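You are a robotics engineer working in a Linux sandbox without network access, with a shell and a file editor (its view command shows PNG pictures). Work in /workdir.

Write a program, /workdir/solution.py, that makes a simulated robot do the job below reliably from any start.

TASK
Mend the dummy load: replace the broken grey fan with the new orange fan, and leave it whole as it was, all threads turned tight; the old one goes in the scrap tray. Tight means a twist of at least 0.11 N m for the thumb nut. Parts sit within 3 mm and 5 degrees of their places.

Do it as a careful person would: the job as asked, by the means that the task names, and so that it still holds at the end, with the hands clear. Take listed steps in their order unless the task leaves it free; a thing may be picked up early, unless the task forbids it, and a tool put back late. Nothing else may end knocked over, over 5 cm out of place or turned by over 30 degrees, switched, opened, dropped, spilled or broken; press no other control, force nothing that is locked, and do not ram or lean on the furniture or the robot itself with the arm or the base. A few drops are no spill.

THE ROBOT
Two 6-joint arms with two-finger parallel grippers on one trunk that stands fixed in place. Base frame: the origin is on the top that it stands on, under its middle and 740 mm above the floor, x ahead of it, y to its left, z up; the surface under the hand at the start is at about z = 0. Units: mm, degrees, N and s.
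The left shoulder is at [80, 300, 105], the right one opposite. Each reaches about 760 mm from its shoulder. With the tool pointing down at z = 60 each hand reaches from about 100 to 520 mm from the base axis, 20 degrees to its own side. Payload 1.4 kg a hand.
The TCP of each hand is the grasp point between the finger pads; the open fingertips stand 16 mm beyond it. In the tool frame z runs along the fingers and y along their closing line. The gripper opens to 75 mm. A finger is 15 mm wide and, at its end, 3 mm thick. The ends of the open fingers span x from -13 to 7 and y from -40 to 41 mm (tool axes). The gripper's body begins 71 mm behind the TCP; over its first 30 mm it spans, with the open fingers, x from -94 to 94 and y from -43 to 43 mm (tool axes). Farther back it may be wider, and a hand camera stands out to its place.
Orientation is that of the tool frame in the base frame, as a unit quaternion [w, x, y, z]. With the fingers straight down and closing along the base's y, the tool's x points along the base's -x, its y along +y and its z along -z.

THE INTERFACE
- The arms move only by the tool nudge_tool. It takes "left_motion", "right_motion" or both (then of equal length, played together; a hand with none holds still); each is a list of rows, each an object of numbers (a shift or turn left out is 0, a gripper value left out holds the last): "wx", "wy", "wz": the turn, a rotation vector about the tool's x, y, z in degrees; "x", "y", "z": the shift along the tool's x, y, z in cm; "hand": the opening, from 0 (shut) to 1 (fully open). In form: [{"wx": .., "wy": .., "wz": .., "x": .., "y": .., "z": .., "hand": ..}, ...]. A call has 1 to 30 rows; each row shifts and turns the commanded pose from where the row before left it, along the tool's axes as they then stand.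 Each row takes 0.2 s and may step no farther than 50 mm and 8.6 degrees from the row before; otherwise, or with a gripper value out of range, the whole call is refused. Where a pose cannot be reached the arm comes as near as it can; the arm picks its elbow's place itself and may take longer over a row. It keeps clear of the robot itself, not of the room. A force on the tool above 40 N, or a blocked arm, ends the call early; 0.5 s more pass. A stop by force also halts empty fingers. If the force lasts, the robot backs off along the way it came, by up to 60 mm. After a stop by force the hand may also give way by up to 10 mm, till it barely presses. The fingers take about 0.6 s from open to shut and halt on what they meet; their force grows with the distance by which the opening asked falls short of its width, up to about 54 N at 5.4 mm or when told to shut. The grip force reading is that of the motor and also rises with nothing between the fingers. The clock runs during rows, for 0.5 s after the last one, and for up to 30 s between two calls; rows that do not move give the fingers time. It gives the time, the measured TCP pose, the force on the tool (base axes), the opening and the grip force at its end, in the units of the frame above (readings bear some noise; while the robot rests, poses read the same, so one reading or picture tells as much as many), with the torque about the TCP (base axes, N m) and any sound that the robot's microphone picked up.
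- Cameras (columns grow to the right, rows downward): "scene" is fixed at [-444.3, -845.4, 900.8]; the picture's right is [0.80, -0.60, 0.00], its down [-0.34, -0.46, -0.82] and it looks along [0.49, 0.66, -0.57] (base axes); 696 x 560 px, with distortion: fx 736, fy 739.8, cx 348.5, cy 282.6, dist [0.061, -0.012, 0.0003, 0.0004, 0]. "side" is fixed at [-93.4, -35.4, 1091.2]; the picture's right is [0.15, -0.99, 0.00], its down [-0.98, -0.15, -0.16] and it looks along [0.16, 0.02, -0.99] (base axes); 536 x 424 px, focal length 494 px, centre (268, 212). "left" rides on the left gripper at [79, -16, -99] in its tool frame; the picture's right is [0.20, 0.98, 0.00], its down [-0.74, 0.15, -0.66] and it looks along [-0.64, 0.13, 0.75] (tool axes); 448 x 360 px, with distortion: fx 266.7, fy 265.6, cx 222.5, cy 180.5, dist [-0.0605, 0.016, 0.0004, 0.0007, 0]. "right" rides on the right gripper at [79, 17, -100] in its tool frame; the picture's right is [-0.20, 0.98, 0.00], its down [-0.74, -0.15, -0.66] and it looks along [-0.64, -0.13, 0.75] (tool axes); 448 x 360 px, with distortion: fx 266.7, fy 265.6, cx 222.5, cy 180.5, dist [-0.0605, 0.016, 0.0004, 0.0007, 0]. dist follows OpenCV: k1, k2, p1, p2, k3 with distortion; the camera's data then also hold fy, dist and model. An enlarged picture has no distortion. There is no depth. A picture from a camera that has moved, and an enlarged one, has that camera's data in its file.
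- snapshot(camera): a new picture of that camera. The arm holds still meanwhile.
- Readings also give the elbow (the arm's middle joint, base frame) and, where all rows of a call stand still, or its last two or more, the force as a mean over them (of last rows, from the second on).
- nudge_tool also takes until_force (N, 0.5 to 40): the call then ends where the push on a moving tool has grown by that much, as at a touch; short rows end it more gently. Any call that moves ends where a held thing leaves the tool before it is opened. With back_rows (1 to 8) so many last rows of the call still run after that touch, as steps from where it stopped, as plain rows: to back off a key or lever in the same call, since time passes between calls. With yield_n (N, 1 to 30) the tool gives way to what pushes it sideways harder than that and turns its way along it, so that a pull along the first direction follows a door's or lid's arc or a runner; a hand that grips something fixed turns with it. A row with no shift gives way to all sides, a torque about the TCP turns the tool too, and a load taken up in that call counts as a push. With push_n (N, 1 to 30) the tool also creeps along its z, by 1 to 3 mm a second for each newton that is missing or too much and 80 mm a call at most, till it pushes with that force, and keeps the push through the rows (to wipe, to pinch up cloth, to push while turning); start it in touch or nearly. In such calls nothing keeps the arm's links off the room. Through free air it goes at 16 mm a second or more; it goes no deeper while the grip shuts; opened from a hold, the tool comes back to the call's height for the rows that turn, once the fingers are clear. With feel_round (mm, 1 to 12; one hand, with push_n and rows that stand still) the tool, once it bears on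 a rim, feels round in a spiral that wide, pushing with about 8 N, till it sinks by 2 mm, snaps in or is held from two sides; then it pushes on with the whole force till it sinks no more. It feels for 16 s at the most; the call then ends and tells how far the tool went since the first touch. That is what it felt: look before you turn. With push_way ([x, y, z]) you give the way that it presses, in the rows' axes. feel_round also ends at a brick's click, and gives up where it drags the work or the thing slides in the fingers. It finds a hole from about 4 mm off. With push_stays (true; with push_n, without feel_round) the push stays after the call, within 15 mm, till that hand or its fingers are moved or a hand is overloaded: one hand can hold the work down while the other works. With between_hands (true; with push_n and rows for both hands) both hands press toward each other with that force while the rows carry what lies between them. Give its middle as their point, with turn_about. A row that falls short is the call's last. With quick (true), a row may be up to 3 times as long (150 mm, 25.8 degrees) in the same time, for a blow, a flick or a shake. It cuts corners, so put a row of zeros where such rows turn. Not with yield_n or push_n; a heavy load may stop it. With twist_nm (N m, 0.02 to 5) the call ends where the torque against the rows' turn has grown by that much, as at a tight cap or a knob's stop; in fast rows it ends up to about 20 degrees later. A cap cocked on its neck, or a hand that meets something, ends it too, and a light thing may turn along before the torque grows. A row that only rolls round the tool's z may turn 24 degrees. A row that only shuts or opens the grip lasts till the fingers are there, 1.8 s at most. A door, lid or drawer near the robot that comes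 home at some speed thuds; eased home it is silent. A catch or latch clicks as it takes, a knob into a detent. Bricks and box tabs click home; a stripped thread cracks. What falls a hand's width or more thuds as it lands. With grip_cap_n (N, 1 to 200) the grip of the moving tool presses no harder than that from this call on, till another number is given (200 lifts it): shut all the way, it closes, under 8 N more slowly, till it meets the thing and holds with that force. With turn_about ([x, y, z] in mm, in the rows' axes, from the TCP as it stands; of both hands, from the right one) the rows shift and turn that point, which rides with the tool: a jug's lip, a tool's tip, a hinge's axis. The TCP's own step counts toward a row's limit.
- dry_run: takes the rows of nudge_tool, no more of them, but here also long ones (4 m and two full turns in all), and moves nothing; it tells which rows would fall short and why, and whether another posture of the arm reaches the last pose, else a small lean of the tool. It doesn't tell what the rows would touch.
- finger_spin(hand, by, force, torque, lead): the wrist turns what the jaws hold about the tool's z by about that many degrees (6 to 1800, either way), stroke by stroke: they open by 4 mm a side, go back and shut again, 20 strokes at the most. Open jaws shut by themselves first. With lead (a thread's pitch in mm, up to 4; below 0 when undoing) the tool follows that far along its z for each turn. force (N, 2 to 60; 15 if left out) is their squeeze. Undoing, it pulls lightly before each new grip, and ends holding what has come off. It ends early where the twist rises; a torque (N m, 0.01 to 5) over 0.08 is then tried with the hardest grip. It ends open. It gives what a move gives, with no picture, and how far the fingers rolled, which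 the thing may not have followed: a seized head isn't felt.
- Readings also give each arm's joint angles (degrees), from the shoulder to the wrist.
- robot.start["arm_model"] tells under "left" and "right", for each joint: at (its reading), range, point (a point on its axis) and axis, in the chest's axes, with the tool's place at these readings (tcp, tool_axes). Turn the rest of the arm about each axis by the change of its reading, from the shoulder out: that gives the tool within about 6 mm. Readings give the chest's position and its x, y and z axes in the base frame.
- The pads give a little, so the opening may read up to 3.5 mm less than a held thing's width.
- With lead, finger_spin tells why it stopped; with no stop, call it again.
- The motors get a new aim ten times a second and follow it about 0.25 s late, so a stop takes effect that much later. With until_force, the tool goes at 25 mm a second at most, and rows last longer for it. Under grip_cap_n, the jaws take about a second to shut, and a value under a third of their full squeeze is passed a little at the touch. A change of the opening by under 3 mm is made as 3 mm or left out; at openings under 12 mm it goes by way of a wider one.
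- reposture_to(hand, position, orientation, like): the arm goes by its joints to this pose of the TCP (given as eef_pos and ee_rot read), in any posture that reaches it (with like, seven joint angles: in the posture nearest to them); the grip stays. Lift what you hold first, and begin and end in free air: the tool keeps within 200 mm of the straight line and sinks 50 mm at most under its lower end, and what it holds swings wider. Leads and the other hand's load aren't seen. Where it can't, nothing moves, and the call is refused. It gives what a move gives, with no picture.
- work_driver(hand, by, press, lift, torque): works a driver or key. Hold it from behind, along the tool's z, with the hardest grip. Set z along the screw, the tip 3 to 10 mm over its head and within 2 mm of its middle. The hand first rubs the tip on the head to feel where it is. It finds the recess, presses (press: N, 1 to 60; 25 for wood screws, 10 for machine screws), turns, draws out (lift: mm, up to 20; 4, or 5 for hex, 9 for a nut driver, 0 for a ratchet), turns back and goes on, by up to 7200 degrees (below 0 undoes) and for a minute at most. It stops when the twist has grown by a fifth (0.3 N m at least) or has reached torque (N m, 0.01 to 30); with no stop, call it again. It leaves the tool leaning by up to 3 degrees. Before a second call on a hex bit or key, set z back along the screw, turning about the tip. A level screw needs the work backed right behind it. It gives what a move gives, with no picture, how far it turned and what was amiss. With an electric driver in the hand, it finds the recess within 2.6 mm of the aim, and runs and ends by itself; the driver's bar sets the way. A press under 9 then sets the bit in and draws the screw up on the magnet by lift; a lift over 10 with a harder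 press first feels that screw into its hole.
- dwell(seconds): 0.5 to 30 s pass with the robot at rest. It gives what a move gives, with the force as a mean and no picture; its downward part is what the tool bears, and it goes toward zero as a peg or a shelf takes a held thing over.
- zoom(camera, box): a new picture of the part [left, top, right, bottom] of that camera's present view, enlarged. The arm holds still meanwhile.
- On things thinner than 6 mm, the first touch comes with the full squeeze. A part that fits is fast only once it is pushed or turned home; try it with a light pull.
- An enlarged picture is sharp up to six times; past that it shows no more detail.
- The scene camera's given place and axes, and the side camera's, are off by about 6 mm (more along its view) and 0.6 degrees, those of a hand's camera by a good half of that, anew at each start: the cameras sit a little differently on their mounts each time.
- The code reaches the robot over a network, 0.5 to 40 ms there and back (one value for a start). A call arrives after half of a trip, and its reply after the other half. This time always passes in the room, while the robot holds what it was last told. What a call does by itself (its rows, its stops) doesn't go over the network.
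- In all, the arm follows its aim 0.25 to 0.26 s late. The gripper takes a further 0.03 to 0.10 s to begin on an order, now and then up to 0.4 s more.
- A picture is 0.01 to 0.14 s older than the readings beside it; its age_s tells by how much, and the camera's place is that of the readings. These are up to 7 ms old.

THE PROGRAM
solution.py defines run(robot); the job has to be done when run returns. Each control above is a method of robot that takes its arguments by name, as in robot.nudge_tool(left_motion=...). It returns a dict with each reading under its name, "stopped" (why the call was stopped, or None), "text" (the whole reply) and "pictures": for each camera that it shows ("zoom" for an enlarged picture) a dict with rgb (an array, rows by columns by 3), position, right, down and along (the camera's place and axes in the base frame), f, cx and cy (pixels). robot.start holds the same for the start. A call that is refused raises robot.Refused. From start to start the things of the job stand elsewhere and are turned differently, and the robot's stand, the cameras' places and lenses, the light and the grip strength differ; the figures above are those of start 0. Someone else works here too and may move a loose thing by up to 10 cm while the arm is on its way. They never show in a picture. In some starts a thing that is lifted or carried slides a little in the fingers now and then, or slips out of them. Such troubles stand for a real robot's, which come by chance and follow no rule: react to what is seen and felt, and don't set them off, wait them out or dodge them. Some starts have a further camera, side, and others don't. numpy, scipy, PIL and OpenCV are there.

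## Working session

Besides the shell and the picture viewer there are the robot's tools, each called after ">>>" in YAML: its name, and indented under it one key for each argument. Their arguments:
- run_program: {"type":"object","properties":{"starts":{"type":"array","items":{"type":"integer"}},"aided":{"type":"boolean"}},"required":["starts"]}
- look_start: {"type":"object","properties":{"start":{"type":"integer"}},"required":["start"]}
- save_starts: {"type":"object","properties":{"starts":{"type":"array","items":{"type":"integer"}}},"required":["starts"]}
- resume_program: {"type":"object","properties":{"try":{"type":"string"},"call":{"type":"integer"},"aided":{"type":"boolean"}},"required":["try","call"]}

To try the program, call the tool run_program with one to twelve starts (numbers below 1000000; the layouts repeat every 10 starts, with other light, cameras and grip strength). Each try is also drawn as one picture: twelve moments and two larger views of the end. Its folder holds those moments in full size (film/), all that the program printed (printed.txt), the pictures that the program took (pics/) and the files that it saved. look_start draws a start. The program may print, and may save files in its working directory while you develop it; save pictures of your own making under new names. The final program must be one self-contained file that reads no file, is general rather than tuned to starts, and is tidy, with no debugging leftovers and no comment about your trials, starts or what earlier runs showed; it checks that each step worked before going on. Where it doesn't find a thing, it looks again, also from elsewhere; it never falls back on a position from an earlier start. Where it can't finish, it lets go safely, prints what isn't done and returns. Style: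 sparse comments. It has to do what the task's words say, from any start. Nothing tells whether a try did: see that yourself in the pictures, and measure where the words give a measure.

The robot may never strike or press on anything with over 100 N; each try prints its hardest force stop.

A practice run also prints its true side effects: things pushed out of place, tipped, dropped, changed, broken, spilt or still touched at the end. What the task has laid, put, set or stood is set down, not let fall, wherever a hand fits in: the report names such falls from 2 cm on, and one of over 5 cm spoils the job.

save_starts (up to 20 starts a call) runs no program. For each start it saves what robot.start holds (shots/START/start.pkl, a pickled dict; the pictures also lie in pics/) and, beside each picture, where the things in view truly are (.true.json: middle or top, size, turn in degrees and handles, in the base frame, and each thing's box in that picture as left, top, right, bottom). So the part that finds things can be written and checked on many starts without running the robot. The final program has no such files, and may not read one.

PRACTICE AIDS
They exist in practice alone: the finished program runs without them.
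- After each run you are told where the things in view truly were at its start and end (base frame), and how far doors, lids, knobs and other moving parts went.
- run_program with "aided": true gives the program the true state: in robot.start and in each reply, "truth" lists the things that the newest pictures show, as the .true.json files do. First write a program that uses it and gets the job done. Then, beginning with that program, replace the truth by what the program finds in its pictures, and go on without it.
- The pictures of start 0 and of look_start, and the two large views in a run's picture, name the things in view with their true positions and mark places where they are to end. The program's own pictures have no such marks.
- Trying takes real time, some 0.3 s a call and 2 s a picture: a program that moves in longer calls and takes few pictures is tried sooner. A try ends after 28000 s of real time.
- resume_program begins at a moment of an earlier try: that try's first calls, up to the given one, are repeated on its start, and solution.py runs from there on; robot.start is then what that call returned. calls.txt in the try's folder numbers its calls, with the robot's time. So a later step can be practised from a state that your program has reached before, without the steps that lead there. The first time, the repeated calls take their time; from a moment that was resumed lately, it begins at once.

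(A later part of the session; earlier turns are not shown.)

```bash
cd /workdir; cat dev/p8_job.py
```

```text
# ---------------------------------------------------------------- the job

CLEAR = 16.0


def turns(x, y, z, step=30):
    return np.array([flat(x, y, z, a) for a in range(0, 360, step)])


def heading(T):
    """The yaw of a tool that points down."""
    return np.degrees(np.arctan2(-T[0, 1], T[1, 1]))


def outward(arm, bearing, reach, z, roll=0.0):
    b = np.radians(bearing)
    return down(*arm.chain.base + reach * np.array([np.cos(b), np.sin(b)]), z, bearing + roll)


class Job:
    def __init__(self, robot):
        self.robot = robot
        self.arms = [Arm(robot, side) for side in ("left", "right")]
        self.hands = {arm.side: arm for arm in self.arms}
        self.fixed = [camera for camera in robot.start["pictures"] if camera not in self.hands]
        self.room = Room(self.arms)
        self.eyes = Eyes(self.arms)
        self.main = None

    # Finding

    def survey(self):
        room = self.room
        pics = {camera: Picture(data) for camera, data in self.robot.start["pictures"].items()}
        colours = [table_colour(pic, ground(8, 0, (0, 400), (-350, 350))) for pic in pics.values()]
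        colours = [colour for colour in colours if colour is not None]
        if not colours:
            raise Trouble("the table cannot be made out")
        room.table_colour = np.median(colours, 0)
        room.table = table_outline([pics[camera] for camera in self.fixed], room.table_colour)
        room.leaflet.X = find_leaflet(list(pics.values()), room.table_colour, room.table)
        for thing in (room.load, room.tray, room.new):
            self.seek(thing, pics if not any(arm.calibrated for arm in self.arms) else None)

    def photograph(self, camera, view=None, points=None):
        if camera in self.hands:
            return self.hands[camera].picture(points)
        return photograph(self.robot, camera, view, points)

    def seek(self, thing, pics=None):
        """Finds a thing anew: with the cameras as they stand, then with a hand's camera from other places."""
        room = self.room
        last = room.where(thing)
        thing.X = thing.seat = None
        strayed = last is not None and thing in room.parts
        P = ground(20).reshape(-1, 3)
        P = P[within(room.table, P) & (np.min([norm(P[:, :2] - arm.chain.base, axis=1) for arm in self.arms], 0) < 600)]
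        near = lambda p, radius: norm(P[:, :2] - p, axis=1) < radius
        chance = 1.0 + (0 * P[:, 0] if last is None else 30 * near(last[:2, 3], 130))
        cameras = [arm.side for arm in self.arms if last is not None and norm(gap(arm.tool, last)[:2]) < 250] + self.fixed
        for attempt in range(10):
            candidates = []
            for camera, pic in (pics or {camera: self.photograph(camera) for camera in cameras}).items():
                masks = tints(pic, room.table_colour)
                bare, seen = sampled(pic, P[:, None], masks["table"])
                chance[((bare > 0.9) & seen)[:, 0]] *= 0.05
                for other in room.standing([room.load, room.tray, room.leaflet, room.stand]) if thing in room.parts else ():
                    corners = pic.project(apply(room.where(other), other.model.points))
                    cv2.fillConvexPoly(masks[thing.tint[0]], cv2.convexHull(np.int32(corners)), 0)
                trust = 1.0 if camera in self.fixed else 10.0 if self.hands[camera].calibrated else 0.2
                candidates += [(trust * score, x, y, camera, pic) for score, x, y in spots(pic, masks, thing, room.table)
                               if not room.behind_leaflet(pic.eye, [(x, y, thing.tint[1])])[0]][:3]
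            finds = []
            for score, x, y, camera, pic in sorted(candidates, key=lambda c: -c[0])[:3 + 2 * strayed]:
                likely = self.identify(thing, camera, pic, x, y)
                if camera in self.fixed:
                    chance += 200 * (score + 0.5 * bool(likely)) * near((x, y), 45) / (1 + attempt) ** 2
                # A stray part may lie anyhow; only a hand's camera shows that well enough.
                finds += [] if strayed and camera in self.fixed else likely
                if any(find[0] > (0.7 if thing in room.parts else 0.5) for find in finds):
                    break
            if finds:
                _, thing.X, thing.doubt = max(finds, key=lambda find: find[0])
                if thing is room.load:
                    self.eyes.move_anchor(thing.X, thing.doubt)
                    self.choose_main()
                return
            pics, cameras = None, [self.go_and_see(P, chance).side] + (self.fixed if attempt % 3 == 0 else [])
        raise Trouble(f"the {thing.name} cannot be found")

    def identify(self, thing, camera, view, x, y):
        """Takes a closer look at a spot of the thing's colour. Lists how it may lie there: likeness, pose, doubt."""
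        room, arm, height = self.room, self.hands.get(camera), thing.tint[1]
        model, finds = room.assembly() if thing is room.load else thing.model, []
        twins = [room.where(t) for t in room.standing([thing]) if t.name == thing.name]
        for floor in FLOORS if thing in room.parts else (0,):
            p = view.at_height(view.project((x, y, height)), floor + height) - height * UP
            if floor and min(abs(room.floor(thing, p + d) - floor) for d in circle(0, 0, 0, 8, 6)) > 2:
                continue
            corners = [p + d for z in (0, model.points[:, 2].max()) for d in circle(0, 0, z, thing.radius + 30, 8)]
            pic = self.photograph(camera, view, corners)
            for k, rest in enumerate(thing.rests):
                poses = [flat(*p, a) @ rest for a in (range(0, thing.period, 6) if abs(rest[2, 2]) > 0.9 else range(0, 360, 12))]
                f = recognise(pic, model, poses, min(thing.radius + 10, 40), arm.in_the_way() if arm else ())
                X = f.X @ inv(rest)
                X = turned(X, np.degrees(np.cross(X[:3, 2], UP)), pic.eye) if arm else X
                X = flat(*X[:2, 3], floor, yaw_of(X)) @ rest
                say('identify', thing.name, camera, p, k, f.share, f.count, X[:3, 3], yaw_of(X @ inv(rest)))
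                whole = f.count > 0.5 * len(model.edges(f.X, pic.eye))
                if f.share > 0.5 and whole and all(norm(gap(X, twin)[:2]) > 18 for twin in twins):
                    doubt = (max(VAGUE[0], 0.06 * norm(pic.eye - p)), VAGUE[1]) if arm else VAGUE
                    finds.append((f.share - 0.02 * bool(k), X, doubt))
        return finds

    def go_and_see(self, P, chance):
        """Takes a hand to where its camera sees the likeliest of the points."""
        room, views = self.room, []
        for arm in self.arms:
            poses = np.array([outward(arm, b, r, 155, roll) for b in range(-100, 101, 25) for r in (190, 260, 320)
                              for roll in range(-100, 101, 40)])
            Q = arm.chain.solve(poses)
            ok = arm.slack(Q) > 4
            ok[ok] = (room.clearance(arm, Q[ok], arm.width, arm.held, wary=True) > 20) & (room.overhang(arm, Q[ok]) < 15)
            for T in poses[ok]:
                x, y, z = apply(inv(T @ arm.mount), P).T
                shown = (np.abs(x) < 0.6 * z) & (y > -0.5 * z) & (y < 0.1 * z)
                gain = chance @ (shown / (1 + (z / 450) ** 4)) / (1 + norm(gap(arm.tool, T)) / 500)
                views.append((gain, arm, T, shown))
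        for _, arm, T, shown in sorted(views, key=lambda view: -view[0])[:5]:
            try:
                self.travel(arm, T)
            except NoWay:
                continue
            chance[shown] *= 0.3
            return arm
        raise Trouble("no hand can get to a place to look from")

    # Measuring

    def look(self, arm, thing):
        """Measures a thing that stands about where it was last seen."""
        room = self.room
        host = room.load if thing.seat is not None else thing
        alike = () if host.doubt == KNOWN else host.alike
        if host is room.load:
            x, y, yaw = self.eyes.anchor
            X = self.eyes.measure(arm, room.assembly(), flat(x, y, 0, yaw), None, alike, 0.55 if alike else 0.45)
        else:
            foot = room.foot(thing)
            floors = (0, room.floor(thing, foot[:3, 3])) if thing in room.parts else (0,)
            guess = flat(*foot[:2, 3], min(floors, key=lambda z: abs(z - foot[2, 3] + 2)), yaw_of(foot)) @ thing.rest
            X = self.eyes.measure(arm, thing.model, guess, thing.doubt, alike, lean=8 if thing.fallen else 0.25)
        if X is None:
            raise Lost(host)
        host.X, host.doubt = X, KNOWN
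        return room.where(thing)

    def in_tray(self, thing):
        p = apply(inv(self.room.tray.X), self.room.where(thing)[:3, 3])
        return np.all(np.abs(p) < (45, 35, 12))

    def on_table(self, thing):
        return thing.in_hand is None and self.room.foot(thing)[2, 3] < 9

    def look_in_hand(self, arm):
        if not (self.eyes.in_hand(arm) or self.eyes.in_hand(arm, (5, 8))):
            raise Trouble(f"the {arm.held.name} cannot be made out in the fingers")

    def look_on_load(self, arm, thing):
        """Measures how a part sits on the load: shift and turn from where it belongs."""
        room = self.room
        L = self.look(arm, room.load)
        guess = L @ thing.seat
        pic = arm.picture(apply(guess, thing.model.points), 8)
        spread = np.diag(np.square([0.4, 0.4, 3, 0.7, 0.7, 1.5]))
        f = self.eyes.match([pic], thing.model, guess, spread, arm.in_the_way() + [(room.assembly(thing), L)], 0.5)
        e = gap(thing.home, inv(L) @ f.X)
        if f.share < 0.5 or norm(e[:2]) > 3:
            thing.seat, thing.X = None, guess
            raise Lost(thing)
        thing.seat = thing.home @ (flat(0, 0, np.clip(e[2] - 0.4, 0, THREAD)) if thing in room.nuts else flat(*e[:2], 0, e[5]))
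        return e

    # Moving

    def travel(self, arm, T, width=None):
        if not arm.calibrated:
            self.wake(arm)
        other, goal = self.room.other(arm), arm.chain.solve(T)
        if other.tool[1, 3] / other.chain.base[1] < 0.5 or self.room.apart(arm, goal[None], other.joints)[0] < 50:
            self.rest(other, goal)
        try:
            path = self.room.route(arm, T, width or arm.width)
        except NoWay:
            self.room.barred.append((arm, T))
            raise
        self.check(arm, T, arm.follow(path, 2, width=width))

    def slide(self, arm, T, step=10.0):
        self.check(arm, T, arm.go(T, step))

    def check(self, arm, T, stopped):
        if stopped == SHORT:
            self.room.barred.append((arm, T))
            raise NoWay("a place is out of the arm's reach")
        if stopped:
            raise Trouble("the arm met something on its way")

    def wake(self, arm):
        if arm.tool[2, 3] < 140:
            self.lift(arm, 145 - arm.tool[2, 3])
        arm.calibrate()

    def lift(self, arm, by):
        """Raises the hand by that much, or as far as it goes."""
        poses = np.array([raised(arm.tool, z) for z in np.linspace(by, 0, 8)])
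        reached = arm.slack(arm.chain.solve(poses, np.tile(arm.joints, (8, 1)))) > 1
        if reached.any():
            arm.go(poses[reached.argmax()], 12)

    def rest(self, arm, q):
        """Takes the hand up and out of the way of the other arm, which is to stand at q."""
        room, side = self.room, np.sign(arm.chain.base[1])
        poses = np.array([outward(arm, side * b, r, z) for b in range(-50, 31, 10) for r in (180, 240) for z in (155, 125)])
        Q = arm.chain.solve(poses)
        poses, Q = poses[arm.slack(Q) > 3], Q[arm.slack(Q) > 3]
        merit = room.clearance(arm, Q, 75).clip(None, 40) - 5 * room.overhang(arm, Q) + poses[:, :3, 3] @ (0, side / 10, 0.1)
        T = poses[np.argmax(merit + room.apart(arm, Q, q).clip(None, 100) / 2)]
        if norm(gap(arm.tool, T)[:3]) > 20 and arm.follow(room.route(arm, T, arm.width)):
            raise Trouble("the arm met something on its way")

    def bear_down(self, arm, T):
        """Lowers the tool to about T until what it holds rests on something."""
        for depth in (3, 6, 10, 14):
            self.slide(arm, raised(T, -depth), 4)
            if arm.tool[2, 3] > T[2, 3] - depth + 1.8:
                return
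        raise Trouble("there is nothing to set it on")

    # Taking and putting

    def rise(self, X):
        """How far a thing at X is lifted before it is carried off."""
        return max(STUD_TOP + 12 - X[2, 3], 12.0) if X[2, 3] > 40 else 40.0

    def merits(self, thing, poses):
        """For each arm and each grasp, its merit at the best of the poses; deep grasps are better."""
        tools, rise = poses[:, None] @ thing.grasps, max(self.rise(poses[0]), 35)
        return np.array([self.room.merit(arm, tools, thing, rise).max(0) + 0.5 * (arm is self.main)
                         for arm in self.arms]) - (thing.rest @ thing.grasps)[:, 2, 3] / 20

    def plan(self, thing, goals, loss):
        """An arm and a grasp that serve both where the thing is and at one of the goals; None if that loses too much."""
        here, there = self.merits(thing, self.room.where(thing)[None]), self.merits(thing, goals)
        i, k = np.unravel_index(np.argmax(here + there), here.shape)
        if here[i, k] + there[i, k] > here.max() + there.max() - loss:
            return self.arms[i], thing.grasps[k]

    def relay(self, thing, goals):
        """Poses on the table where the thing can be put so that a new grasp takes it to one of the goals."""
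        room, X = self.room, self.room.where(thing)
        first, second = (merit > merit.max() - 1.5 for merit in (self.merits(thing, X[None]), self.merits(thing, goals)))
        spots = room.free_spots(thing)
        far = sum(np.min([norm(spots - a.chain.base, axis=1) for a, ok in zip(self.arms, oks) if ok.any()]
                         + [np.full(len(spots), 999)], 0).clip(300) ** 2 for oks in (first, second))
        best, most = None, -np.inf
        for x, y in spots[np.argsort(far / 300 + norm(spots - X[:2, 3], axis=1) / 5)[:12]]:
            poses = turns(x, y, 0) @ thing.rest
            there = [room.merit(a, poses[:, None] @ thing.grasps, thing, 40) + (a is self.main) for a in self.arms]
            leave, take = (np.max([np.where(ok, m, -np.inf).max(1) for m, ok in zip(there, oks)], 0)
                           for oks in (first, second))
            merit = leave + take
            if merit.max() > most + 0.3:
                best, most = poses[merit > merit.max() - 0.3], merit.max()
        if best is None:
            raise Trouble(f"no hand can bring the {thing.name} to its place")
        return best

    def parking(self, thing, arm):
        room, base = self.room, arm.chain.base
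        spots = room.free_spots(thing)
        middle = arm.tool[:2, 3] if room.load.X is None else room.load.X[:2, 3]
        cost = norm(spots - middle, axis=1) + 2 * np.abs(norm(spots - base, axis=1) - 240).clip(60)
        # The ground between the arms stays free for handing things on.
< truncated lines 287-424 >
...hing)
            if arm and self.best_goal(arm, goals()) is not None:
                return arm
            if arm:
                self.set_down(arm, self.parking(thing, arm))
            elif plan := self.plan(thing, goals(), loss if relays < 2 else np.inf):
                self.take(plan[0], thing, plan[1])
            else:
                between = self.relay(thing, goals())
                arm, grasp = self.plan(thing, between, np.inf)
                self.take(arm, thing, grasp)
                if arm.held:
                    relays += 1
                    self.set_down(arm, between)
        raise Trouble(f"the {thing.name} could not be taken")

    def park(self, thing):
        if not self.on_table(thing):
            goals = self.parking(thing, self.holder(thing) or self.main)
            self.set_down(self.bring(thing, lambda: goals), goals)

    def scrap(self, thing):
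        tray = self.room.tray
        places = np.vstack([turns(x, y, TRAY_FLOOR) for x, y in ((0, 0), (18, 0), (-18, 0), (0, 12), (0, -12))])
        places = np.array([X for X in places if np.all(np.abs(apply(X, thing.lattice)[:, :2]) < (60, 50))])
        if self.holder(thing) or not self.in_tray(thing):
            arm = self.bring(thing, lambda: tray.X @ places)
            self.set_down(arm, tray.X @ places, tray)
        if not self.in_tray(thing):
            raise Trouble(f"the {thing.name} is not in the tray")

    # The studs

    def mount(self, thing):
        room, nut = self.room, thing in self.room.nuts
        places = thing.home @ (turns(0, 0, THREAD) if nut else np.eye(4)[None])
        arm = self.bring(thing, lambda: room.load.X @ places)
        merit = room.merit(arm, room.load.X @ places @ inv(thing.in_hand), thing, self.rise(places[0]))
        # A nut is set on with the wrist wound back, so that its first stroke is a long one.
        stroke = np.cumprod([np.isfinite(np.roll(merit, k)) for k in range(min(len(merit), 7))], 0).sum(0)
        place = places[np.argmax(merit + stroke)]
        entry = STUD_TOP - place[2, 3]
        self.travel(arm, self.holding(arm, place, entry + 14))
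        for attempt in range(5):
            self.line_up(arm, place, entry + 3)
            self.slide(arm, self.holding(arm, place, entry - 4), 2)
            self.look_in_hand(arm)
            e = self.off(arm, place)
            say('lowered', e, entry, arm.reply[arm.side + '_wrist_force'], brief())
            if norm(e[:2]) < 2.5 and (self.start_thread(arm, place) if nut else e[2] < entry - 1.3 and self.seat(arm, place)):
                break
            self.slide(arm, raised(arm.tool, entry + 6 - self.off(arm, place)[2]), 4)
        else:
            raise Trouble(f"the {thing.name} does not go onto the studs")
        self.let_go(arm)
        thing.seat = raised(thing.home, (THREAD - 0.3) * nut)
        if not nut or arm is not self.main:
            self.slide(arm, raised(arm.tool, 25), 8)
            e = self.look_on_load(arm, thing)
            say('mounted', e, brief())

    def holding(self, arm, place, height):
        """The tool's pose that holds the thing that high over a place on the load."""
        return self.room.load.X @ raised(place, height) @ inv(arm.held.in_hand)

    def off(self, arm, place):
        """Measures the shift and turn of the held thing from a place on the load."""
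        return gap(place, inv(self.look(arm, self.room.load)) @ arm.tool @ arm.held.in_hand)

    def line_up(self, arm, place, height):
        self.look_in_hand(arm)
        if norm(self.off(arm, place)[:2]) > 20:
            raise Lost(self.room.load)
        self.slide(arm, self.holding(arm, place, height + 3), 14)
        self.look(arm, self.room.load)
        for _ in range(5):
            arm.settle(self.holding(arm, place, height), point=arm.held.in_hand[:3, 3], tries=3)
            e = self.off(arm, place)
            say('aligned', e)
            if norm(e[:2]) < 0.7 and abs(e[5]) < 0.8:
                return

    def seat(self, arm, place):
        """Lowers a part along the studs and presses it home."""
        self.slide(arm, self.holding(arm, place, -3), 5)
        for force in (8, 15, 22) if arm.held is self.room.new else (0, 8):
            if force:
                arm.nudge([{"x": 0.0}] * 10, push_n=force, push_way=(-arm.tool[2, :3]).tolist())
            self.look_in_hand(arm)
            e = self.off(arm, place)
            say('pushed', force, e, arm.reply[arm.side + '_wrist_force'], brief())
            if e[2] < 1.2:
                return True
        return False

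    def start_thread(self, arm, place):
        """Gives the nut a first stroke, and tells by a light pull whether the thread has taken."""
        arm.grip(0, 20)
        poses = np.array([self.holding(arm, place @ flat(0, 0, 0, -a), -2) for a in range(0, 204, 7)])
        arm.follow(list(itertools.takewhile(lambda q: arm.slack(q) > 3, arm.chain.solve(poses))), 2, twist_nm=0.15)
        say('started', arm.reply[arm.side + '_wrist_force'], brief())
        return not self.comes_off(arm)

    def over(self, nut, yaw, lift=0.0):
        """The tool's pose for turning the nut."""
        return self.room.load.X @ down(*nut.home[:2, 3], GUARD_TOP + 34 + lift, yaw)

    def roll_range(self, arm, nut):
        """The least and the greatest yaw, in the load's frame, between which the hand can roll on the nut."""
        room = self.room
        middle = arm.chain.bearing((room.load.X @ nut.home)[:3, 3]) - yaw_of(room.load.X)
        yaws = middle + np.arange(-128, 129, 4)
        Q, above = (arm.chain.solve(np.array([self.over(nut, yaw, lift) for yaw in yaws])) for lift in (0, CLEAR))
        ok = (arm.slack(Q) > 3) & (arm.slack(above) > 3)
        ok[ok] = room.clearance(arm, Q[ok], nut.opening, but=[room.load, *room.parts]) > 15
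        runs = [list(run) for good, run in itertools.groupby(range(len(ok)), ok.__getitem__) if good]
        run = max(runs, key=len, default=[0])
        return yaws[run[0]], yaws[run[-1]]

    def arc(self, nut, start, end, lift):
        return [self.over(nut, yaw, lift) for yaw in np.linspace(start, end, int(abs(end - start) / 22) + 2)[1:]]

    def roll(self, arm, poses, **options):
        return arm.follow(arm.chain.solve(np.array(poses)), quick=True, **options)

    def yaw_between(self, arm, low, high):
        middle = (low + high) / 2
        return middle + wrap(heading(arm.tool) - yaw_of(self.room.load.X) - middle)

    def reach_nut(self, nut):
        """Brings the open fingers over the nut; gives the range to roll in and the present yaw."""
        arm = self.main
        T = self.over(nut, 0)
        if norm(gap(arm.tool, T)[:2]) > 5 or arm.tool[2, 3] > T[2, 3] + CLEAR + 5 or arm.tool[2, 2] > -0.99:
            middle = lambda height: self.over(nut, np.mean(self.roll_range(arm, nut)), height)
            for _ in range(4):
                self.travel(arm, middle(28), nut.opening)
                self.look(arm, nut)
                if norm(gap(arm.tool, middle(28))[:2]) < 20:
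                    break
            self.slide(arm, middle(CLEAR))
            self.look(arm, nut)
        low, high = self.roll_range(arm, nut)
        if high - low < 60:
            raise Trouble("the hand has no room to turn a thumb nut")
        return low, high, self.yaw_between(arm, low, high)

    def regrip(self, arm, nut, start, end, force, look):
        """Rolls the open fingers back above the nut, lowers them round its head and shuts them."""
        poses = [self.over(nut, start, CLEAR), *self.arc(nut, start, end, CLEAR)]
        poses += [self.over(nut, end, lift) for lift in (CLEAR, CLEAR / 2, 0)]
        if self.roll(arm, poses, still=2) or norm(gap(arm.tool, poses[-1])[:3]) > 7:
            raise Trouble("the fingers do not get round a thumb nut")
        if look:
            e = self.look_on_load(arm, nut)
            say('nut', e, gap(arm.tool, self.over(nut, end)))
        # The fingertips have to stay clear of the guard's dome.
        arm.settle(self.over(nut, end), (3.5, 3.5, 1.4, 3, 3, 5), tries=3)
        say('grip', gap(arm.tool, self.over(nut, end)))
        arm.grip(0, force)
        if not -4.5 < arm.width - nut.width < 2:
            arm.grip(nut.opening)
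            raise Lost(self.room.load)

    def unscrew(self, nut):
        """Turns the nut till it is off the thread, and lifts it."""
        arm = self.main
        low, high, yaw = self.reach_nut(nut)
        for stroke in range(25):
            self.regrip(arm, nut, yaw, low, 30 if stroke else 200, stroke % 3 == 0)
            if self.roll(arm, self.arc(nut, low, high, 0.5), still=2, twist_nm=0.3 if stroke else 0.5):
                arm.grip(nut.opening)
                raise Trouble("a thumb nut does not turn")
            nut.seat = raised(nut.home, min(nut.seat[2, 3] - GUARD_TOP + PITCH * (high - low) / 360, THREAD))
            yaw, tool = high, arm.tool
            if nut.seat[2, 3] > GUARD_TOP + THREAD - 0.6 and self.comes_off(arm):
                return self.pick_up(arm, nut, tool)
            arm.grip(nut.opening)
        raise Trouble("a thumb nut does not come off")

    def twist(self, arm):
        """The twist that the fingers put on the nut, less the wrist's own friction."""
        readings = [arm.reply] + [arm.note(self.robot.dwell(seconds=0.5)) for _ in range(2)]
        return np.mean([r[arm.side + "_moment"][2] for r in readings]) - 0.06

    def tighten(self, arm, nut, yaw, low):
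        """Turns on in small steps while the twist grows; tells whether it has got high enough."""
        arm.resync()
        arm.grip(0, 200)
        for step in range(15):
            if yaw < low + 4:
                return False
            yaw -= 4
            arm.follow(arm.chain.solve(np.array([self.over(nut, yaw + a) for a in (2, 0)])))
            twist = self.twist(arm)
            say('twist', yaw - low, twist, (arm.aim - arm.q)[5])
            if twist > TWIST or (step > 3 and twist < 0.05):
                return twist > TWIST
        return False

    def screw(self, nut):
        """Turns the nut till it is tight, as felt twice with the wrist at different rolls."""
        arm = self.main
        low, high, yaw = self.reach_nut(nut)
        tight = 0
        for stroke in range(30):
            start = high if not tight or yaw < (low + high) / 2 else (low + yaw) / 2
            self.regrip(arm, nut, yaw, start, 20, stroke % 3 == 0)
            stopped = tight or self.roll(arm, self.arc(nut, start, low, -0.5), twist_nm=0.12)
            tight = tight + 1 if stopped and self.tighten(arm, nut, self.yaw_between(arm, low, high), low) else 0
            if stopped:
                arm.resync()
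            arm.grip(nut.opening)
            yaw = self.yaw_between(arm, low, high)
            nut.seat = raised(nut.home, max(nut.seat[2, 3] - GUARD_TOP - PITCH * (start - yaw) / 360, 0))
            if tight == 2:
                self.slide(arm, raised(arm.tool, 20), 12)
                e = self.look_on_load(arm, nut)
                say('tight', e, brief())
                if e[2] < 3.3:
                    return
                self.unscrew(nut)
                raise Trouble("a thumb nut has jammed on its way down")
        raise Trouble("a thumb nut does not get tight")

    def choose_main(self):
        spans = [min(np.ptp(self.roll_range(arm, nut)) for nut in self.room.nuts)
                 - norm(self.room.load.X[:2, 3] - arm.chain.base) / 5 for arm in self.arms]
        self.main = self.arms[int(np.argmax(spans))]

    # The steps

    def take_off(self, nut):
        if nut.seat is not None:
            self.unscrew(nut)
        self.park(nut)

    def put_on(self, thing):
        if thing.seat is None:
            self.mount(thing)
        if thing in self.room.nuts:
            self.screw(thing)

    def steps(self):
        room = self.room
        return [("find the things", self.survey),
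                *((f"take off thumb nut {i + 1}", self.take_off, nut) for i, nut in enumerate(room.nuts)),
                ("take off the guard", self.park, room.guard),
                ("put the grey fan in the tray", self.scrap, room.old),
                ("fit the orange fan", self.put_on, room.new),
                ("fit the guard", self.put_on, room.guard),
                *((f"fit and tighten thumb nut {i + 1}", self.put_on, nut) for i, nut in enumerate(room.nuts))]

    def back_off(self):
        for arm in self.arms:
            if arm.calibrated and arm.tool[2, 3] < 135:
                if not arm.held and 10 < arm.width < 65:
                    arm.grip(arm.width + 10)
                self.lift(arm, min(35, 140 - arm.tool[2, 3]))

    def recover(self, thing):
        room, arm = self.room, self.main
        if thing.home is not None and thing.X is not None and room.load.X is not None:
            if norm(gap(room.load.X @ thing.home, thing.X)[:2]) < 12:
                arm = min(self.arms, key=lambda a: norm(gap(a.tool, thing.X)[:3]))
                thing.seat = raised(thing.home, THREAD * (thing in room.nuts))
                try:
                    self.look_on_load(arm, thing)
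                    return
                except Lost as lost:
                    if lost.thing is room.load:
                        thing.seat = None
        self.seek(thing)

    def insist(self, step, *things):
        lost = None
        for attempt in range(7):
            try:
                if attempt:
                    self.back_off()
                if lost:
                    self.recover(lost)
                    lost = None
                return step(*things)
            except (Trouble, self.robot.Refused) as trouble:
                say('TROUBLE', repr(trouble), traceback.format_exc(limit=-3), brief())
                if attempt == 6:
                    raise
                lost = getattr(trouble, "thing", lost)

    def withdraw(self, arm):
        """Puts down what the hand still holds, and takes it away from the work."""
        if arm.held:
            self.set_down(arm, self.parking(arm.held, arm))
        if arm.calibrated:
            self.back_off()
            self.rest(arm, self.room.other(arm).joints)

    def do(self):
        steps = self.steps()
        try:
            while steps:
                self.insist(*steps[0][1:])
                say('done', steps[0][0], brief()); checkpoint(self, str(len(self.steps()) - len(steps)))
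                steps.pop(0)
            print("Done: the orange fan is in, the guard and the nuts are back on, the grey fan is in the tray.")
        except Exception as trouble:
            say('FAILED', traceback.format_exc(limit=-3))
            print(f"Stopped, as {trouble}. Not done:", ", ".join(step[0] for step in steps) + ".")
        for arm in self.arms:
            try:
                self.insist(self.withdraw, arm)
            except Exception as trouble:
                print(f"The {arm.side} hand stays where it is, as {trouble}.")


def run(robot):
    Job(robot).do()
```

```bash
cd /workdir; sed -n 283,428p dev/p8_job.py
```

```text
        spots = room.free_spots(thing)
        middle = arm.tool[:2, 3] if room.load.X is None else room.load.X[:2, 3]
        cost = norm(spots - middle, axis=1) + 2 * np.abs(norm(spots - base, axis=1) - 240).clip(60)
        # The ground between the arms stays free for handing things on.
        cost += 3 * (430 - norm(spots - base * (1, -1), axis=1)).clip(0, 70) + 3 * (130 - spots[:, 0]).clip(0)
        cost -= 2 * room.distance(np.c_[spots, np.full(len(spots), 10)], [thing]).clip(0, thing.radius + 70)
        grasp = inv(thing.in_hand) if arm.held is thing else thing.grasps[0]
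        for least, share in ((1.5, 0.3), (-5, 0)):
            for x, y in spots[np.argsort(cost)[:200]]:
                poses = turns(x, y, 0) @ thing.rest
                if np.mean(room.merit(arm, poses @ grasp, thing, 40) > least) > share:
                    return poses
        raise Trouble(f"there is no room to put the {thing.name} down")

    def take(self, arm, thing, grasp):
        room = self.room
        X = room.where(thing)
        self.travel(arm, raised(X @ grasp, max(self.rise(X), 35)), thing.opening)
        if norm(gap(X, self.look(arm, thing)) / (12, 12, 12, 20, 20, 10)) > 1:
            return
        for height in (24, 0):
            T = raised(room.where(thing) @ grasp, height)
            self.slide(arm, T)
            for _ in range(3):
                T = raised(self.look(arm, thing) @ grasp, height)
                if norm(gap(arm.tool, T) / (1.5, 1.5, 2, 2, 2, 1.5)) < 1:
                    break
                arm.settle(T, (0.8, 0.8, 1.0, 1, 1, 0.8), tries=2)
                if height:
                    break
        tool = arm.tool
        if norm(gap(tool, T) / (4, 4, 4, 5, 5, 5)) > 1:
            raise Trouble(f"the fingers do not get round the {thing.name}")
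        arm.grip(0, 40)
        if not -4.5 < arm.width - thing.width < 2:
            arm.grip(thing.opening)
            raise Lost(thing if thing.seat is None else room.load)
        if thing.seat is not None and not self.comes_off(arm, 18 if thing is room.old else 8):
            arm.grip(thing.opening)
            raise Trouble(f"the {thing.name} does not come off")
        self.pick_up(arm, thing, tool)

    def comes_off(self, arm, most=6):
        """Pulls ever harder, up to about that force (N), and tells if the hand rose freely."""
        T = arm.tool
        for pull in range(5, 18, 3):
            stopped = arm.go(raised(T, pull), 3, still=2)
            force = -arm.reply[arm.side + "_wrist_force"][2]
            say('pull', pull, arm.tool[2, 3] - T[2, 3], arm.reply[arm.side + '_wrist_force'])
            if not stopped and force < 6 and arm.tool[2, 3] > T[2, 3] + 2.5:
                return True
            if stopped or force > most:
                break
        arm.go(T, 5)
        return False

    def pick_up(self, arm, thing, tool):
        """Lifts the thing, which the fingers gripped with the tool at that pose."""
        X = self.room.where(thing)
        arm.held, thing.seat, thing.in_hand = thing, None, inv(tool) @ X
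        thing.in_hand[1, 3] = 0
        self.slide(arm, raised(tool, self.rise(X)), 6)
        try:
            self.look_in_hand(arm)
        except Trouble:
            self.slide(arm, tool, 6)
            raise Lost(self.let_go(arm))

    def best_goal(self, arm, goals):
        thing = arm.held
        merit = self.room.merit(arm, goals @ inv(thing.in_hand), thing, self.rise(goals[0]))
        return goals[merit.argmax()] if np.isfinite(merit.max()) else None

    def let_go(self, arm):
        arm.resync()
        thing = arm.release()
        arm.grip(thing.opening)
        return thing

    def bare(self, arm, thing, X):
        """Whether the hand's camera shows nothing but table where the thing is to stand."""
        P = np.vstack([circle(*X[:2, 3], 0, r, 16) for r in np.linspace(3, thing.radius + 10, 4)])
        pic = arm.picture()
        table, seen = (a[:, 0] for a in sampled(pic, P[:, None], tints(pic, self.room.table_colour)["table"]))
        standing = [(t.model, self.room.where(t)) for t in self.room.standing([self.room.stand])]
        for model, Y in arm.in_the_way() + standing:
            for s in model.solids:
                seen &= ~s.crossed(apply(inv(Y), pic.eye), apply(inv(Y), P), 1.0, 4.0)
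        say('bare', seen.sum(), np.sum(seen & (table < 0.5)))
        return np.sum(seen & (table < 0.5)) < 3 + 0.1 * seen.sum()

    def set_down(self, arm, goals, tray=None):
        room, thing = self.room, arm.held
        goal = self.best_goal(arm, goals)
        if goal is None:
            raise Trouble(f"the {thing.name} cannot be put there as it is held")
        self.travel(arm, raised(goal @ inv(thing.in_hand), self.rise(goal)))
        self.look_in_hand(arm)
        if tray:
            before = tray.X
            goal = self.look(arm, tray) @ inv(before) @ goal
        elif not self.bare(arm, thing, goal):
            room.shunned.append(goal[:2, 3])
            raise Trouble("something lies in the way")
        T = goal @ inv(thing.in_hand)
        self.slide(arm, raised(T, 8))
        self.bear_down(arm, T)
        self.let_go(arm)
        self.slide(arm, raised(arm.tool, 35), 12)
        thing.doubt = KNOWN
        if arm.tool[2, 2] < -0.8:
            self.look(arm, thing)

    def holder(self, thing):
        return next((arm for arm in self.arms if arm.held is thing), None)

    def bring(self, thing, goals):
        """Gets the thing, upright, into a hand that can put it at one of the goals()."""
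        for _ in thing.rests:
            if thing.fallen:
                self.tip_up(thing)
        return self.fetch(thing, goals, 4)

    def tip_up(self, thing):
        """Turns a fallen thing upright; one that is upside down, onto its side."""
        inverted = thing.rest[2, 2] < -0.9
        if inverted and not self.holder(thing):
            spins = thing.X @ turns(0, 0, 0)
            merits = [self.merits(thing, X[None]).max(0) for X in spins]
            thing.X = spins[np.argmax([max(merit[0] + 10, merit.max()) for merit in merits])]
        spots = self.room.free_spots(thing)
        reach = np.min([norm(spots - arm.chain.base, axis=1) for arm in self.arms], 0)
        cost = norm(spots - thing.X[:2, 3], axis=1) + 3 * np.abs(reach - 280).clip(40)
        goals = np.vstack([turns(x, y, 0) for x, y in spots[np.argsort(cost)[:60:4]]])
        goals = goals @ pose(R=rot((0, SHY, 0))) @ thing.rests[thing.fallen - 1 if inverted else 0]
        self.set_down(self.fetch(thing, lambda: goals, 7), goals)

    def fetch(self, thing, goals, loss):
        """Gets the thing into a hand that can put it at one of the goals(), regrasping on the table if need be."""
        relays = 0
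        for _ in range(8):
            arm = self.holder(thing)
            if arm and self.best_goal(arm, goals()) is not None:
                return arm
            if arm:
                self.set_down(arm, self.parking(thing, arm))
```

```bash
cd /workdir; cat dev/p0_head.py dev/p3_chain.py dev/p4_arm.py
```

```text
"""Replaces the fan of the dummy load.

The fixed cameras tell roughly where things are. Every grasp and every fit is then guided by the hand's
camera: edge models of the parts are fitted to its pictures, which gives their poses relative to the fingers.
Lengths are in mm, angles in degrees, poses are 4x4 matrices in the base frame.
"""
import itertools

import cv2
import numpy as np
from scipy.spatial import ConvexHull
from scipy.spatial.transform import Rotation

norm = np.linalg.norm
UP = np.array([0.0, 0.0, 1.0])


class Trouble(Exception):
    pass


class NoWay(Trouble):
    pass


class Lost(Trouble):
    def __init__(self, thing):
        super().__init__(f"the {thing.name} is not where it was")
        self.thing = thing


# ---------------------------------------------------------------- geometry

def rot(w):
    return cv2.Rodrigues(np.radians(np.asarray(w, float)))[0]


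def rotvec(R):
    return np.degrees(Rotation.from_matrix(R[..., :3, :3]).as_rotvec())


def pose(p=(0, 0, 0), R=None):
    T = np.eye(4)
    T[:3, 3] = p
    if R is not None:
        T[:3, :3] = R
    return T


def flat(x, y, z=0.0, yaw=0.0):
    return pose((x, y, z), rot((0, 0, yaw)))


def down(x, y, z, yaw=0.0):
    return pose((x, y, z), rot((0, 0, yaw)) @ np.diag([-1.0, 1.0, -1.0]))


def inv(T):
    return pose(-T[:3, :3].T @ T[:3, 3], T[:3, :3].T)


def apply(T, P):
    return np.asarray(P, float) @ T[:3, :3].T + T[:3, 3]


def shifted(T, d):
    return pose(d) @ T


def raised(T, z):
    return shifted(T, (0, 0, z))


def turned(T, w, about):
    R = rot(w)
    return pose(about - R @ about, R) @ T


def gap(A, B):
    """Shift and turn that lead from pose A to pose B."""
    return np.concatenate([B[..., :3, 3] - A[..., :3, 3], rotvec(B[..., :3, :3] @ A[..., :3, :3].swapaxes(-1, -2))], -1)


def yaw_of(T):
    return np.degrees(np.arctan2(T[1, 0] - T[0, 1], T[0, 0] + T[1, 1]))


def tilt_of(T):
    return np.degrees(np.arccos(np.clip(T[2, 2], -1, 1)))


def wrap(a, period=360.0):
    return (a + period / 2) % period - period / 2


def unit(v):
    return v / np.maximum(norm(v, axis=-1, keepdims=True), 1e-9)


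def nearest_rotation(M):
    u, _, v = np.linalg.svd(M)
    return u @ v



# ---------------------------------------------------------------- arms

JOINTS = [0, 1, 3, 4, 5, 6]


class Chain:
    """An arm's kinematics. Joint angles and poses may come in stacks."""

    def __init__(self, model, chest):
        self.at = np.array(model["at"])[JOINTS]
        self.limits = np.array(model["range"])[JOINTS]
        self.points = np.array(model["point"])[JOINTS] + chest
        self.axes = unit(np.array(model["axis"])[JOINTS])
        self.skews = np.cross(np.eye(3), self.axes[:, None])
        self.tool = pose(np.array(model["tcp"]) + chest, nearest_rotation(np.array(model["tool_axes"]).T))
        self.base = self.points[0, :2]

    def links(self, q):
        """The tool's pose, and the joints' axes and points."""
        angles = np.radians(q - self.at)[..., None, None]
        turns = np.eye(3) + np.sin(angles) * self.skews + (1 - np.cos(angles)) * (self.skews @ self.skews)
        T, axes, points = np.tile(np.eye(4), np.shape(q)[:-1] + (1, 1)), [], []
        for i in range(6):
            axes.append(T[..., :3, :3] @ self.axes[i])
            points.append(T[..., :3, :3] @ self.points[i] + T[..., :3, 3])
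            T[..., :3, :3] = T[..., :3, :3] @ turns[..., i, :, :]
            T[..., :3, 3] = points[i] - T[..., :3, :3] @ self.points[i]
        return T @ self.tool, np.stack(axes, -2), np.stack(points, -2)

    def state(self, q):
        """The tool's pose and its Jacobian (per degree)."""
        T, axes, points = self.links(q)
        shifts = np.radians(np.cross(axes, T[..., None, :3, 3] - points))
        return T, np.concatenate([shifts, axes], -1).swapaxes(-1, -2)

    def forward(self, q):
        return self.links(q)[0]

    def bearing(self, p):
        return np.degrees(np.arctan2(p[..., 1] - self.base[1], p[..., 0] - self.base[0]))

    def solve(self, T, q=None):
        """Joint angles for the pose, whatever the limits; NaN if the arm is too short."""
        if q is None:
            bearing = self.bearing(T[..., :3, 3])
            roll = wrap(np.degrees(np.arctan2(-T[..., 0, 1], T[..., 1, 1])) - bearing)
            q = np.stack(np.broadcast_arrays(bearing * self.axes[0, 2], 15, 90, 75, 90, roll * self.axes[5, 2]), -1)
        q = np.nan_to_num(np.array(q, float), nan=45)
        for _ in range(14):
            F, J = self.state(q)
            e = gap(F, T)
            solved = np.abs(e).max(-1, keepdims=True) < 0.005
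            if solved.all():
                break
            Jt = J.swapaxes(-1, -2)
            d = np.linalg.solve(Jt @ J + 1e-4 * np.eye(6), Jt @ e[..., None])[..., 0]
            q += d * 25 / np.maximum(np.abs(d).max(-1, keepdims=True), 25)
        return np.where(solved, q, np.nan)

    def slack(self, q):
        """Degrees left to the nearest joint limit."""
        return np.nan_to_num(np.minimum(q - self.limits[:, 0], self.limits[:, 1] - q).min(-1), nan=-90)

SHORT = "out of reach"


def carried_to(J, tool, point):
    """The tool's Jacobian, for a point that rides with the tool."""
    return np.vstack([J[:3] + np.radians(np.cross(J[3:].T, point - tool[:3, 3])).T, J[3:]])


class Arm:
    """One arm. Its true joint angles are the read ones plus offsets, which the cameras find out."""

    def __init__(self, robot, side):
        self.robot, self.side = robot, side
        start = robot.start
        self.chain = Chain(start["arm_model"][side], np.array(start["chest position"]))
        self.offset = np.zeros(6)
        # How far the aim has to lead each joint, upward and downward, before friction lets it move.
        self.lead = np.array([[0.4, 0.85, 0.9, 0.65, 0.72, 0.8], [0.4, 1.05, 1.0, 0.75, 0.72, 0.85]])
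        self.aim = None
        self.held = None
        self.note(start)
        self.view = Picture(start["pictures"][side])
        self.mount = self.given = inv(self.read) @ self.view.T
        self.first = self.q
        self.calibrated = False

    def note(self, reply):
        w, x, y, z = reply[self.side + "_ee_rot"]
        self.reply = reply
        self.read = pose(reply[self.side + "_eef_pos"], Rotation.from_quat((x, y, z, w)).as_matrix())
        self.width = reply[self.side + "_gripper_width"]
        q = np.array(reply[self.side + "_joint angles"])[JOINTS]
        F, J = self.chain.state(q)
        weight = np.array([25, 25, 25, 150, 150, 150])
        self.q = q + np.linalg.solve(J.T * weight @ J + 500 * np.eye(6), J.T * weight @ gap(F, self.read))
        return reply

    @property
    def joints(self):
        return self.q + self.offset

    @property
    def tool(self):
        return self.chain.forward(self.joints)

    def slack(self, q):
        return self.chain.slack(q - self.offset)

    def resync(self):
        """Sets the aim, which cannot be read, to where the arm is."""
        T = self.chain.forward(self.q)
        x, y, z, w = Rotation.from_matrix(T[:3, :3]).as_quat().tolist()
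        self.aim = self.q.copy()
        self.note(self.robot.reposture_to(hand=self.side, position=T[:3, 3].tolist(), orientation=[w, x, y, z],
                                          like=self.reply[self.side + "_joint angles"]))

    def nudge(self, rows, **options):
        reply = self.note(self.robot.nudge_tool(**{self.side + "_motion": rows}, **options))
        stopped = reply["stopped"] or (SHORT if SHORT in reply["text"] else None)
        if stopped or "push_n" in options:
            self.aim = None
        if self.held and (self.width < self.held.width - 6 or "left the tool" in (stopped or "")):
            raise Lost(self.release())
        return stopped

    def release(self):
        thing, self.held = self.held, None
        thing.X, thing.in_hand = self.tool @ thing.in_hand, None
        return thing

    def play(self, aims, still=0, width=None, **options):
        """Takes the aim through these joint angles, a row for each. Tells why it was stopped, if it was."""
        rows, A = [], self.chain.forward(self.aim)
        for q in aims:
            B = self.chain.forward(q)
            while True:
                d, w = (B[:3, 3] - A[:3, 3]) @ A[:3, :3], rotvec(inv(A) @ B)
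                n = np.ceil(max(norm(d) / 48, norm(w) / (25 if options.get("quick") else 8.4), 1e-6))
                rows.append(dict(zip(("x", "y", "z", "wx", "wy", "wz"), (np.r_[d / 10, w] / n).tolist())))
                A = A @ pose(d / n, rot(w / n))
                if n == 1:
                    break
        rows += [{"x": 0.0} for _ in range(still)]
        if width is not None:
            rows[0]["hand"] = float(np.clip(width / 75, 0, 1))
        if len(aims):
            self.aim = np.array(aims[-1])
        for i in range(0, len(rows), 30):
            stopped = self.nudge(rows[i:i + 30], **options)
            if stopped:
                return stopped

    def follow(self, path, still=1, **options):
        """Moves through true joint angles, the aim leading each joint by its friction."""
        if self.aim is None:
            self.resync()
        at, aim, aims, way = self.q.copy(), self.aim.copy(), [], np.zeros(6)
        for q in path:
            q = np.clip(q - self.offset, self.chain.limits[:, 0] + 1.1, self.chain.limits[:, 1] - 1.1)
            moves = np.abs(q - at) > 0.04
            way = np.where(moves, np.sign(q - at), way)
            at = np.where(moves, q, at)
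            aim = np.where(moves, q + np.where(way > 0, self.lead[0], -self.lead[1]),
                           np.clip(aim, at - 0.8 * self.lead[1], at + 0.8 * self.lead[0]))
            aims.append(aim)
        return self.play(aims, still, **options)

    def line(self, T, step=20.0, start=None):
        """True joint angles along the straight way to a tool pose."""
        q = self.joints if start is None else start
        A = self.chain.forward(q)
        e = gap(A, T)
        n = int(max(norm(e[:3]) / step, norm(e[3:]) / min(7.0, step / 2))) + 1
        path = []
        for k in np.arange(1, n + 1) / n:
            q = self.chain.solve(pose(A[:3, 3] + k * e[:3], rot(k * e[3:]) @ A[:3, :3]), q)
            if np.isnan(q[0]):
                raise Trouble("a place is out of the arm's reach")
            path.append(q)
        return path

    def go(self, T, step=20.0, **options):
        return self.follow(self.line(T, step), **options)

    def settle(self, T, within=(0.5, 0.5, 1.0, 0.6, 0.6, 0.6), point=(0, 0, 16), tries=5):
        """Brings a point of the tool close to its place at T, moving as few joints as will do."""
        within = np.array(within, float)
        subsets = [list(c) for n in range(1, 7) for c in itertools.combinations(range(6), n)]
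        for attempt in range(tries + 1):
            tool, J = self.chain.state(self.joints)
            e = gap(tool @ pose(point), T @ pose(point)) / within
            if max(norm(e[:2]), abs(e[2]), norm(e[3:5]), abs(e[5])) < 1:
                return True
            if attempt == tries:
                return False
            J = carried_to(J, tool, apply(tool, point)) / within[:, None]
            options = []
            for s in subsets:
                d = np.linalg.solve(J[:, s].T @ J[:, s] + 0.01 * np.eye(len(s)), J[:, s].T @ e)
                options.append((np.sum((J[:, s] @ d - e) ** 2) + np.sum((0.09 * J[:, s]) ** 2), s, d))
            _, s, d = min(options, key=lambda o: o[0])
            before, goal = self.q, self.joints
            goal[s] += d
            if self.follow([goal]):
                return False
            for j, step in zip(s, d):
                way = np.sign(step)
                if abs(step) > 0.04:
                    short = way * (goal[j] - self.joints[j])
                    stuck = way * (self.q[j] - before[j]) < 0.06
                    change = max(0.08, 0.6 * short) if stuck else 0.4 * short
                    self.lead[int(way < 0), j] = np.clip(self.lead[int(way < 0), j] + change, 0.25, 1.6)

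    def grip(self, width, force=None):
        if self.aim is None:
            self.resync()
        self.play([], 1, width, **({} if force is None else {"grip_cap_n": force}))

    def balls(self, Q, width, held=None):
        """Balls (x, y, z, radius) that cover the arm, the hand and what it holds, for each row of joint angles."""
        blade = [(x, y, z, r) for xs, y, z, r in (((-4, 4), 1.5, 13.5, 2.5), ((-10, -3, 3), 2, 7, 3.5),
                                                  ((-16, -7, 2), 3, -2, 4.5), ((-24, -12, 0), 4, -13, 6),
                                                  ((-36, -19, -2), 7, -28, 9), ((-55, -30, -6), 11, -48, 14),
                                                  ((-86,), 12, -72, 10))
                 for x in xs]
        hand = [(x, side * (width / 2 + y), z, r) for side in (1, -1) for x, y, z, r in blade]
        hand += [(x, y, -88, 18) for x in (-77, -44, -10) for y in (-30, 0, 30)]
        hand += [(-44, 0, z, 40) for z in (-125, -175, -225)] + [(*self.mount[:3, 3] + (5, 0, -8), 20), (35, 0, -125, 18)]
        if held:
            hand += [(*p, 0) for p in apply(held.in_hand, held.lattice)]
        hand = np.array(hand)
        T, _, joints = self.chain.links(Q)
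        P = hand[:, :3] @ T[:, :3, :3].swapaxes(1, 2) + T[:, None, :3, 3]
        links = [joints[:, i] + k * (joints[:, i + 1] - joints[:, i]) for i in (1, 2, 3) for k in (0.25, 0.5, 0.75, 1)]
        radii = np.r_[hand[:, 3], np.full(len(links), 45.0)]
        return np.concatenate([P, np.stack(links, 1)], 1), radii

    def folded(self, Q):
        """How far the hand is from its own upper arm, which is thickest at the shoulder."""
        P, radii = self.balls(Q, 75)
        joints = self.chain.links(Q)[2]
        P, bone = P[:, :-12] - joints[:, None, 1], (joints[:, 2] - joints[:, 1])[:, None]
        along = np.clip(np.sum(P * bone, -1) / np.sum(bone * bone, -1), 0, 1)
        apart = np.minimum(norm(P - along[..., None] * bone, axis=-1) - 50, norm(P, axis=-1) - 73)
        return (apart - radii[:-12]).min(1)

    # The hand's camera

    def picture(self, points=None, margin=0.0):
        """A new picture, enlarged to hold the points with a margin (mm) if any are given."""
        for _ in range(4):
            self.view.T = self.tool @ self.mount
            pic = photograph(self.robot, self.side, self.view, points, margin)
            crept = norm(pic.eye - (self.read @ self.given)[:3, 3])
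            say('crept', crept)
            if crept < 0.6:
                break
            self.note(self.robot.dwell(seconds=0.5))
        pic.T = self.view.T
        return pic

    def calibrate(self):
        """Finds how the camera sits on the hand from where it sees the fingers."""
        nominal, fingers = self.mount, fingers_model(self.width)
        pics = [self.picture(), self.picture(apply(self.tool, [(0, -48, 10), (0, 48, 10), (0, 0, -25)]), 8)]
        pics[0].T = pics[1].T
        fits = [fit(pics, fingers, X, [3] * 3 + [0.3] * 3, (4, 3, 2, 1), prior=self.tool)
                for X in sweep(pics[0], fingers, [self.tool], 12)]
        best = max(fits, key=lambda f: f.share)
        if best.share > 0.6:
            self.mount, self.calibrated = inv(best.X) @ self.tool @ nominal, True
        return best.share

    def in_the_way(self):
        things = [(fingers_model(self.width), self.tool)]
        return things + ([(self.held.model, self.tool @ self.held.in_hand)] if self.held else [])


def photograph(robot, camera, view, points=None, margin=0.0):
    if points is None:
        return Picture(robot.snapshot(camera=camera)["pictures"][camera])
    points = np.asarray(points, float)
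    uv = np.clip(view.project(points), 0, view.size)
    pad = margin * view.f[0] / max(view.depth(points).mean(), 50.0)
    low, high = np.maximum(uv.min(0) - pad, 0), np.minimum(uv.max(0) + pad, view.size)
    half = view.size / 2 * np.clip(((high - low) / view.size).max(), 1 / 6, 1)
    middle = np.clip((low + high) / 2, half, view.size - half)
    corners = np.clip(np.rint([middle - half, middle + half]), 0, view.size).astype(int)
    return Picture(robot.zoom(camera=camera, box=corners.ravel().tolist())["pictures"]["zoom"])
```

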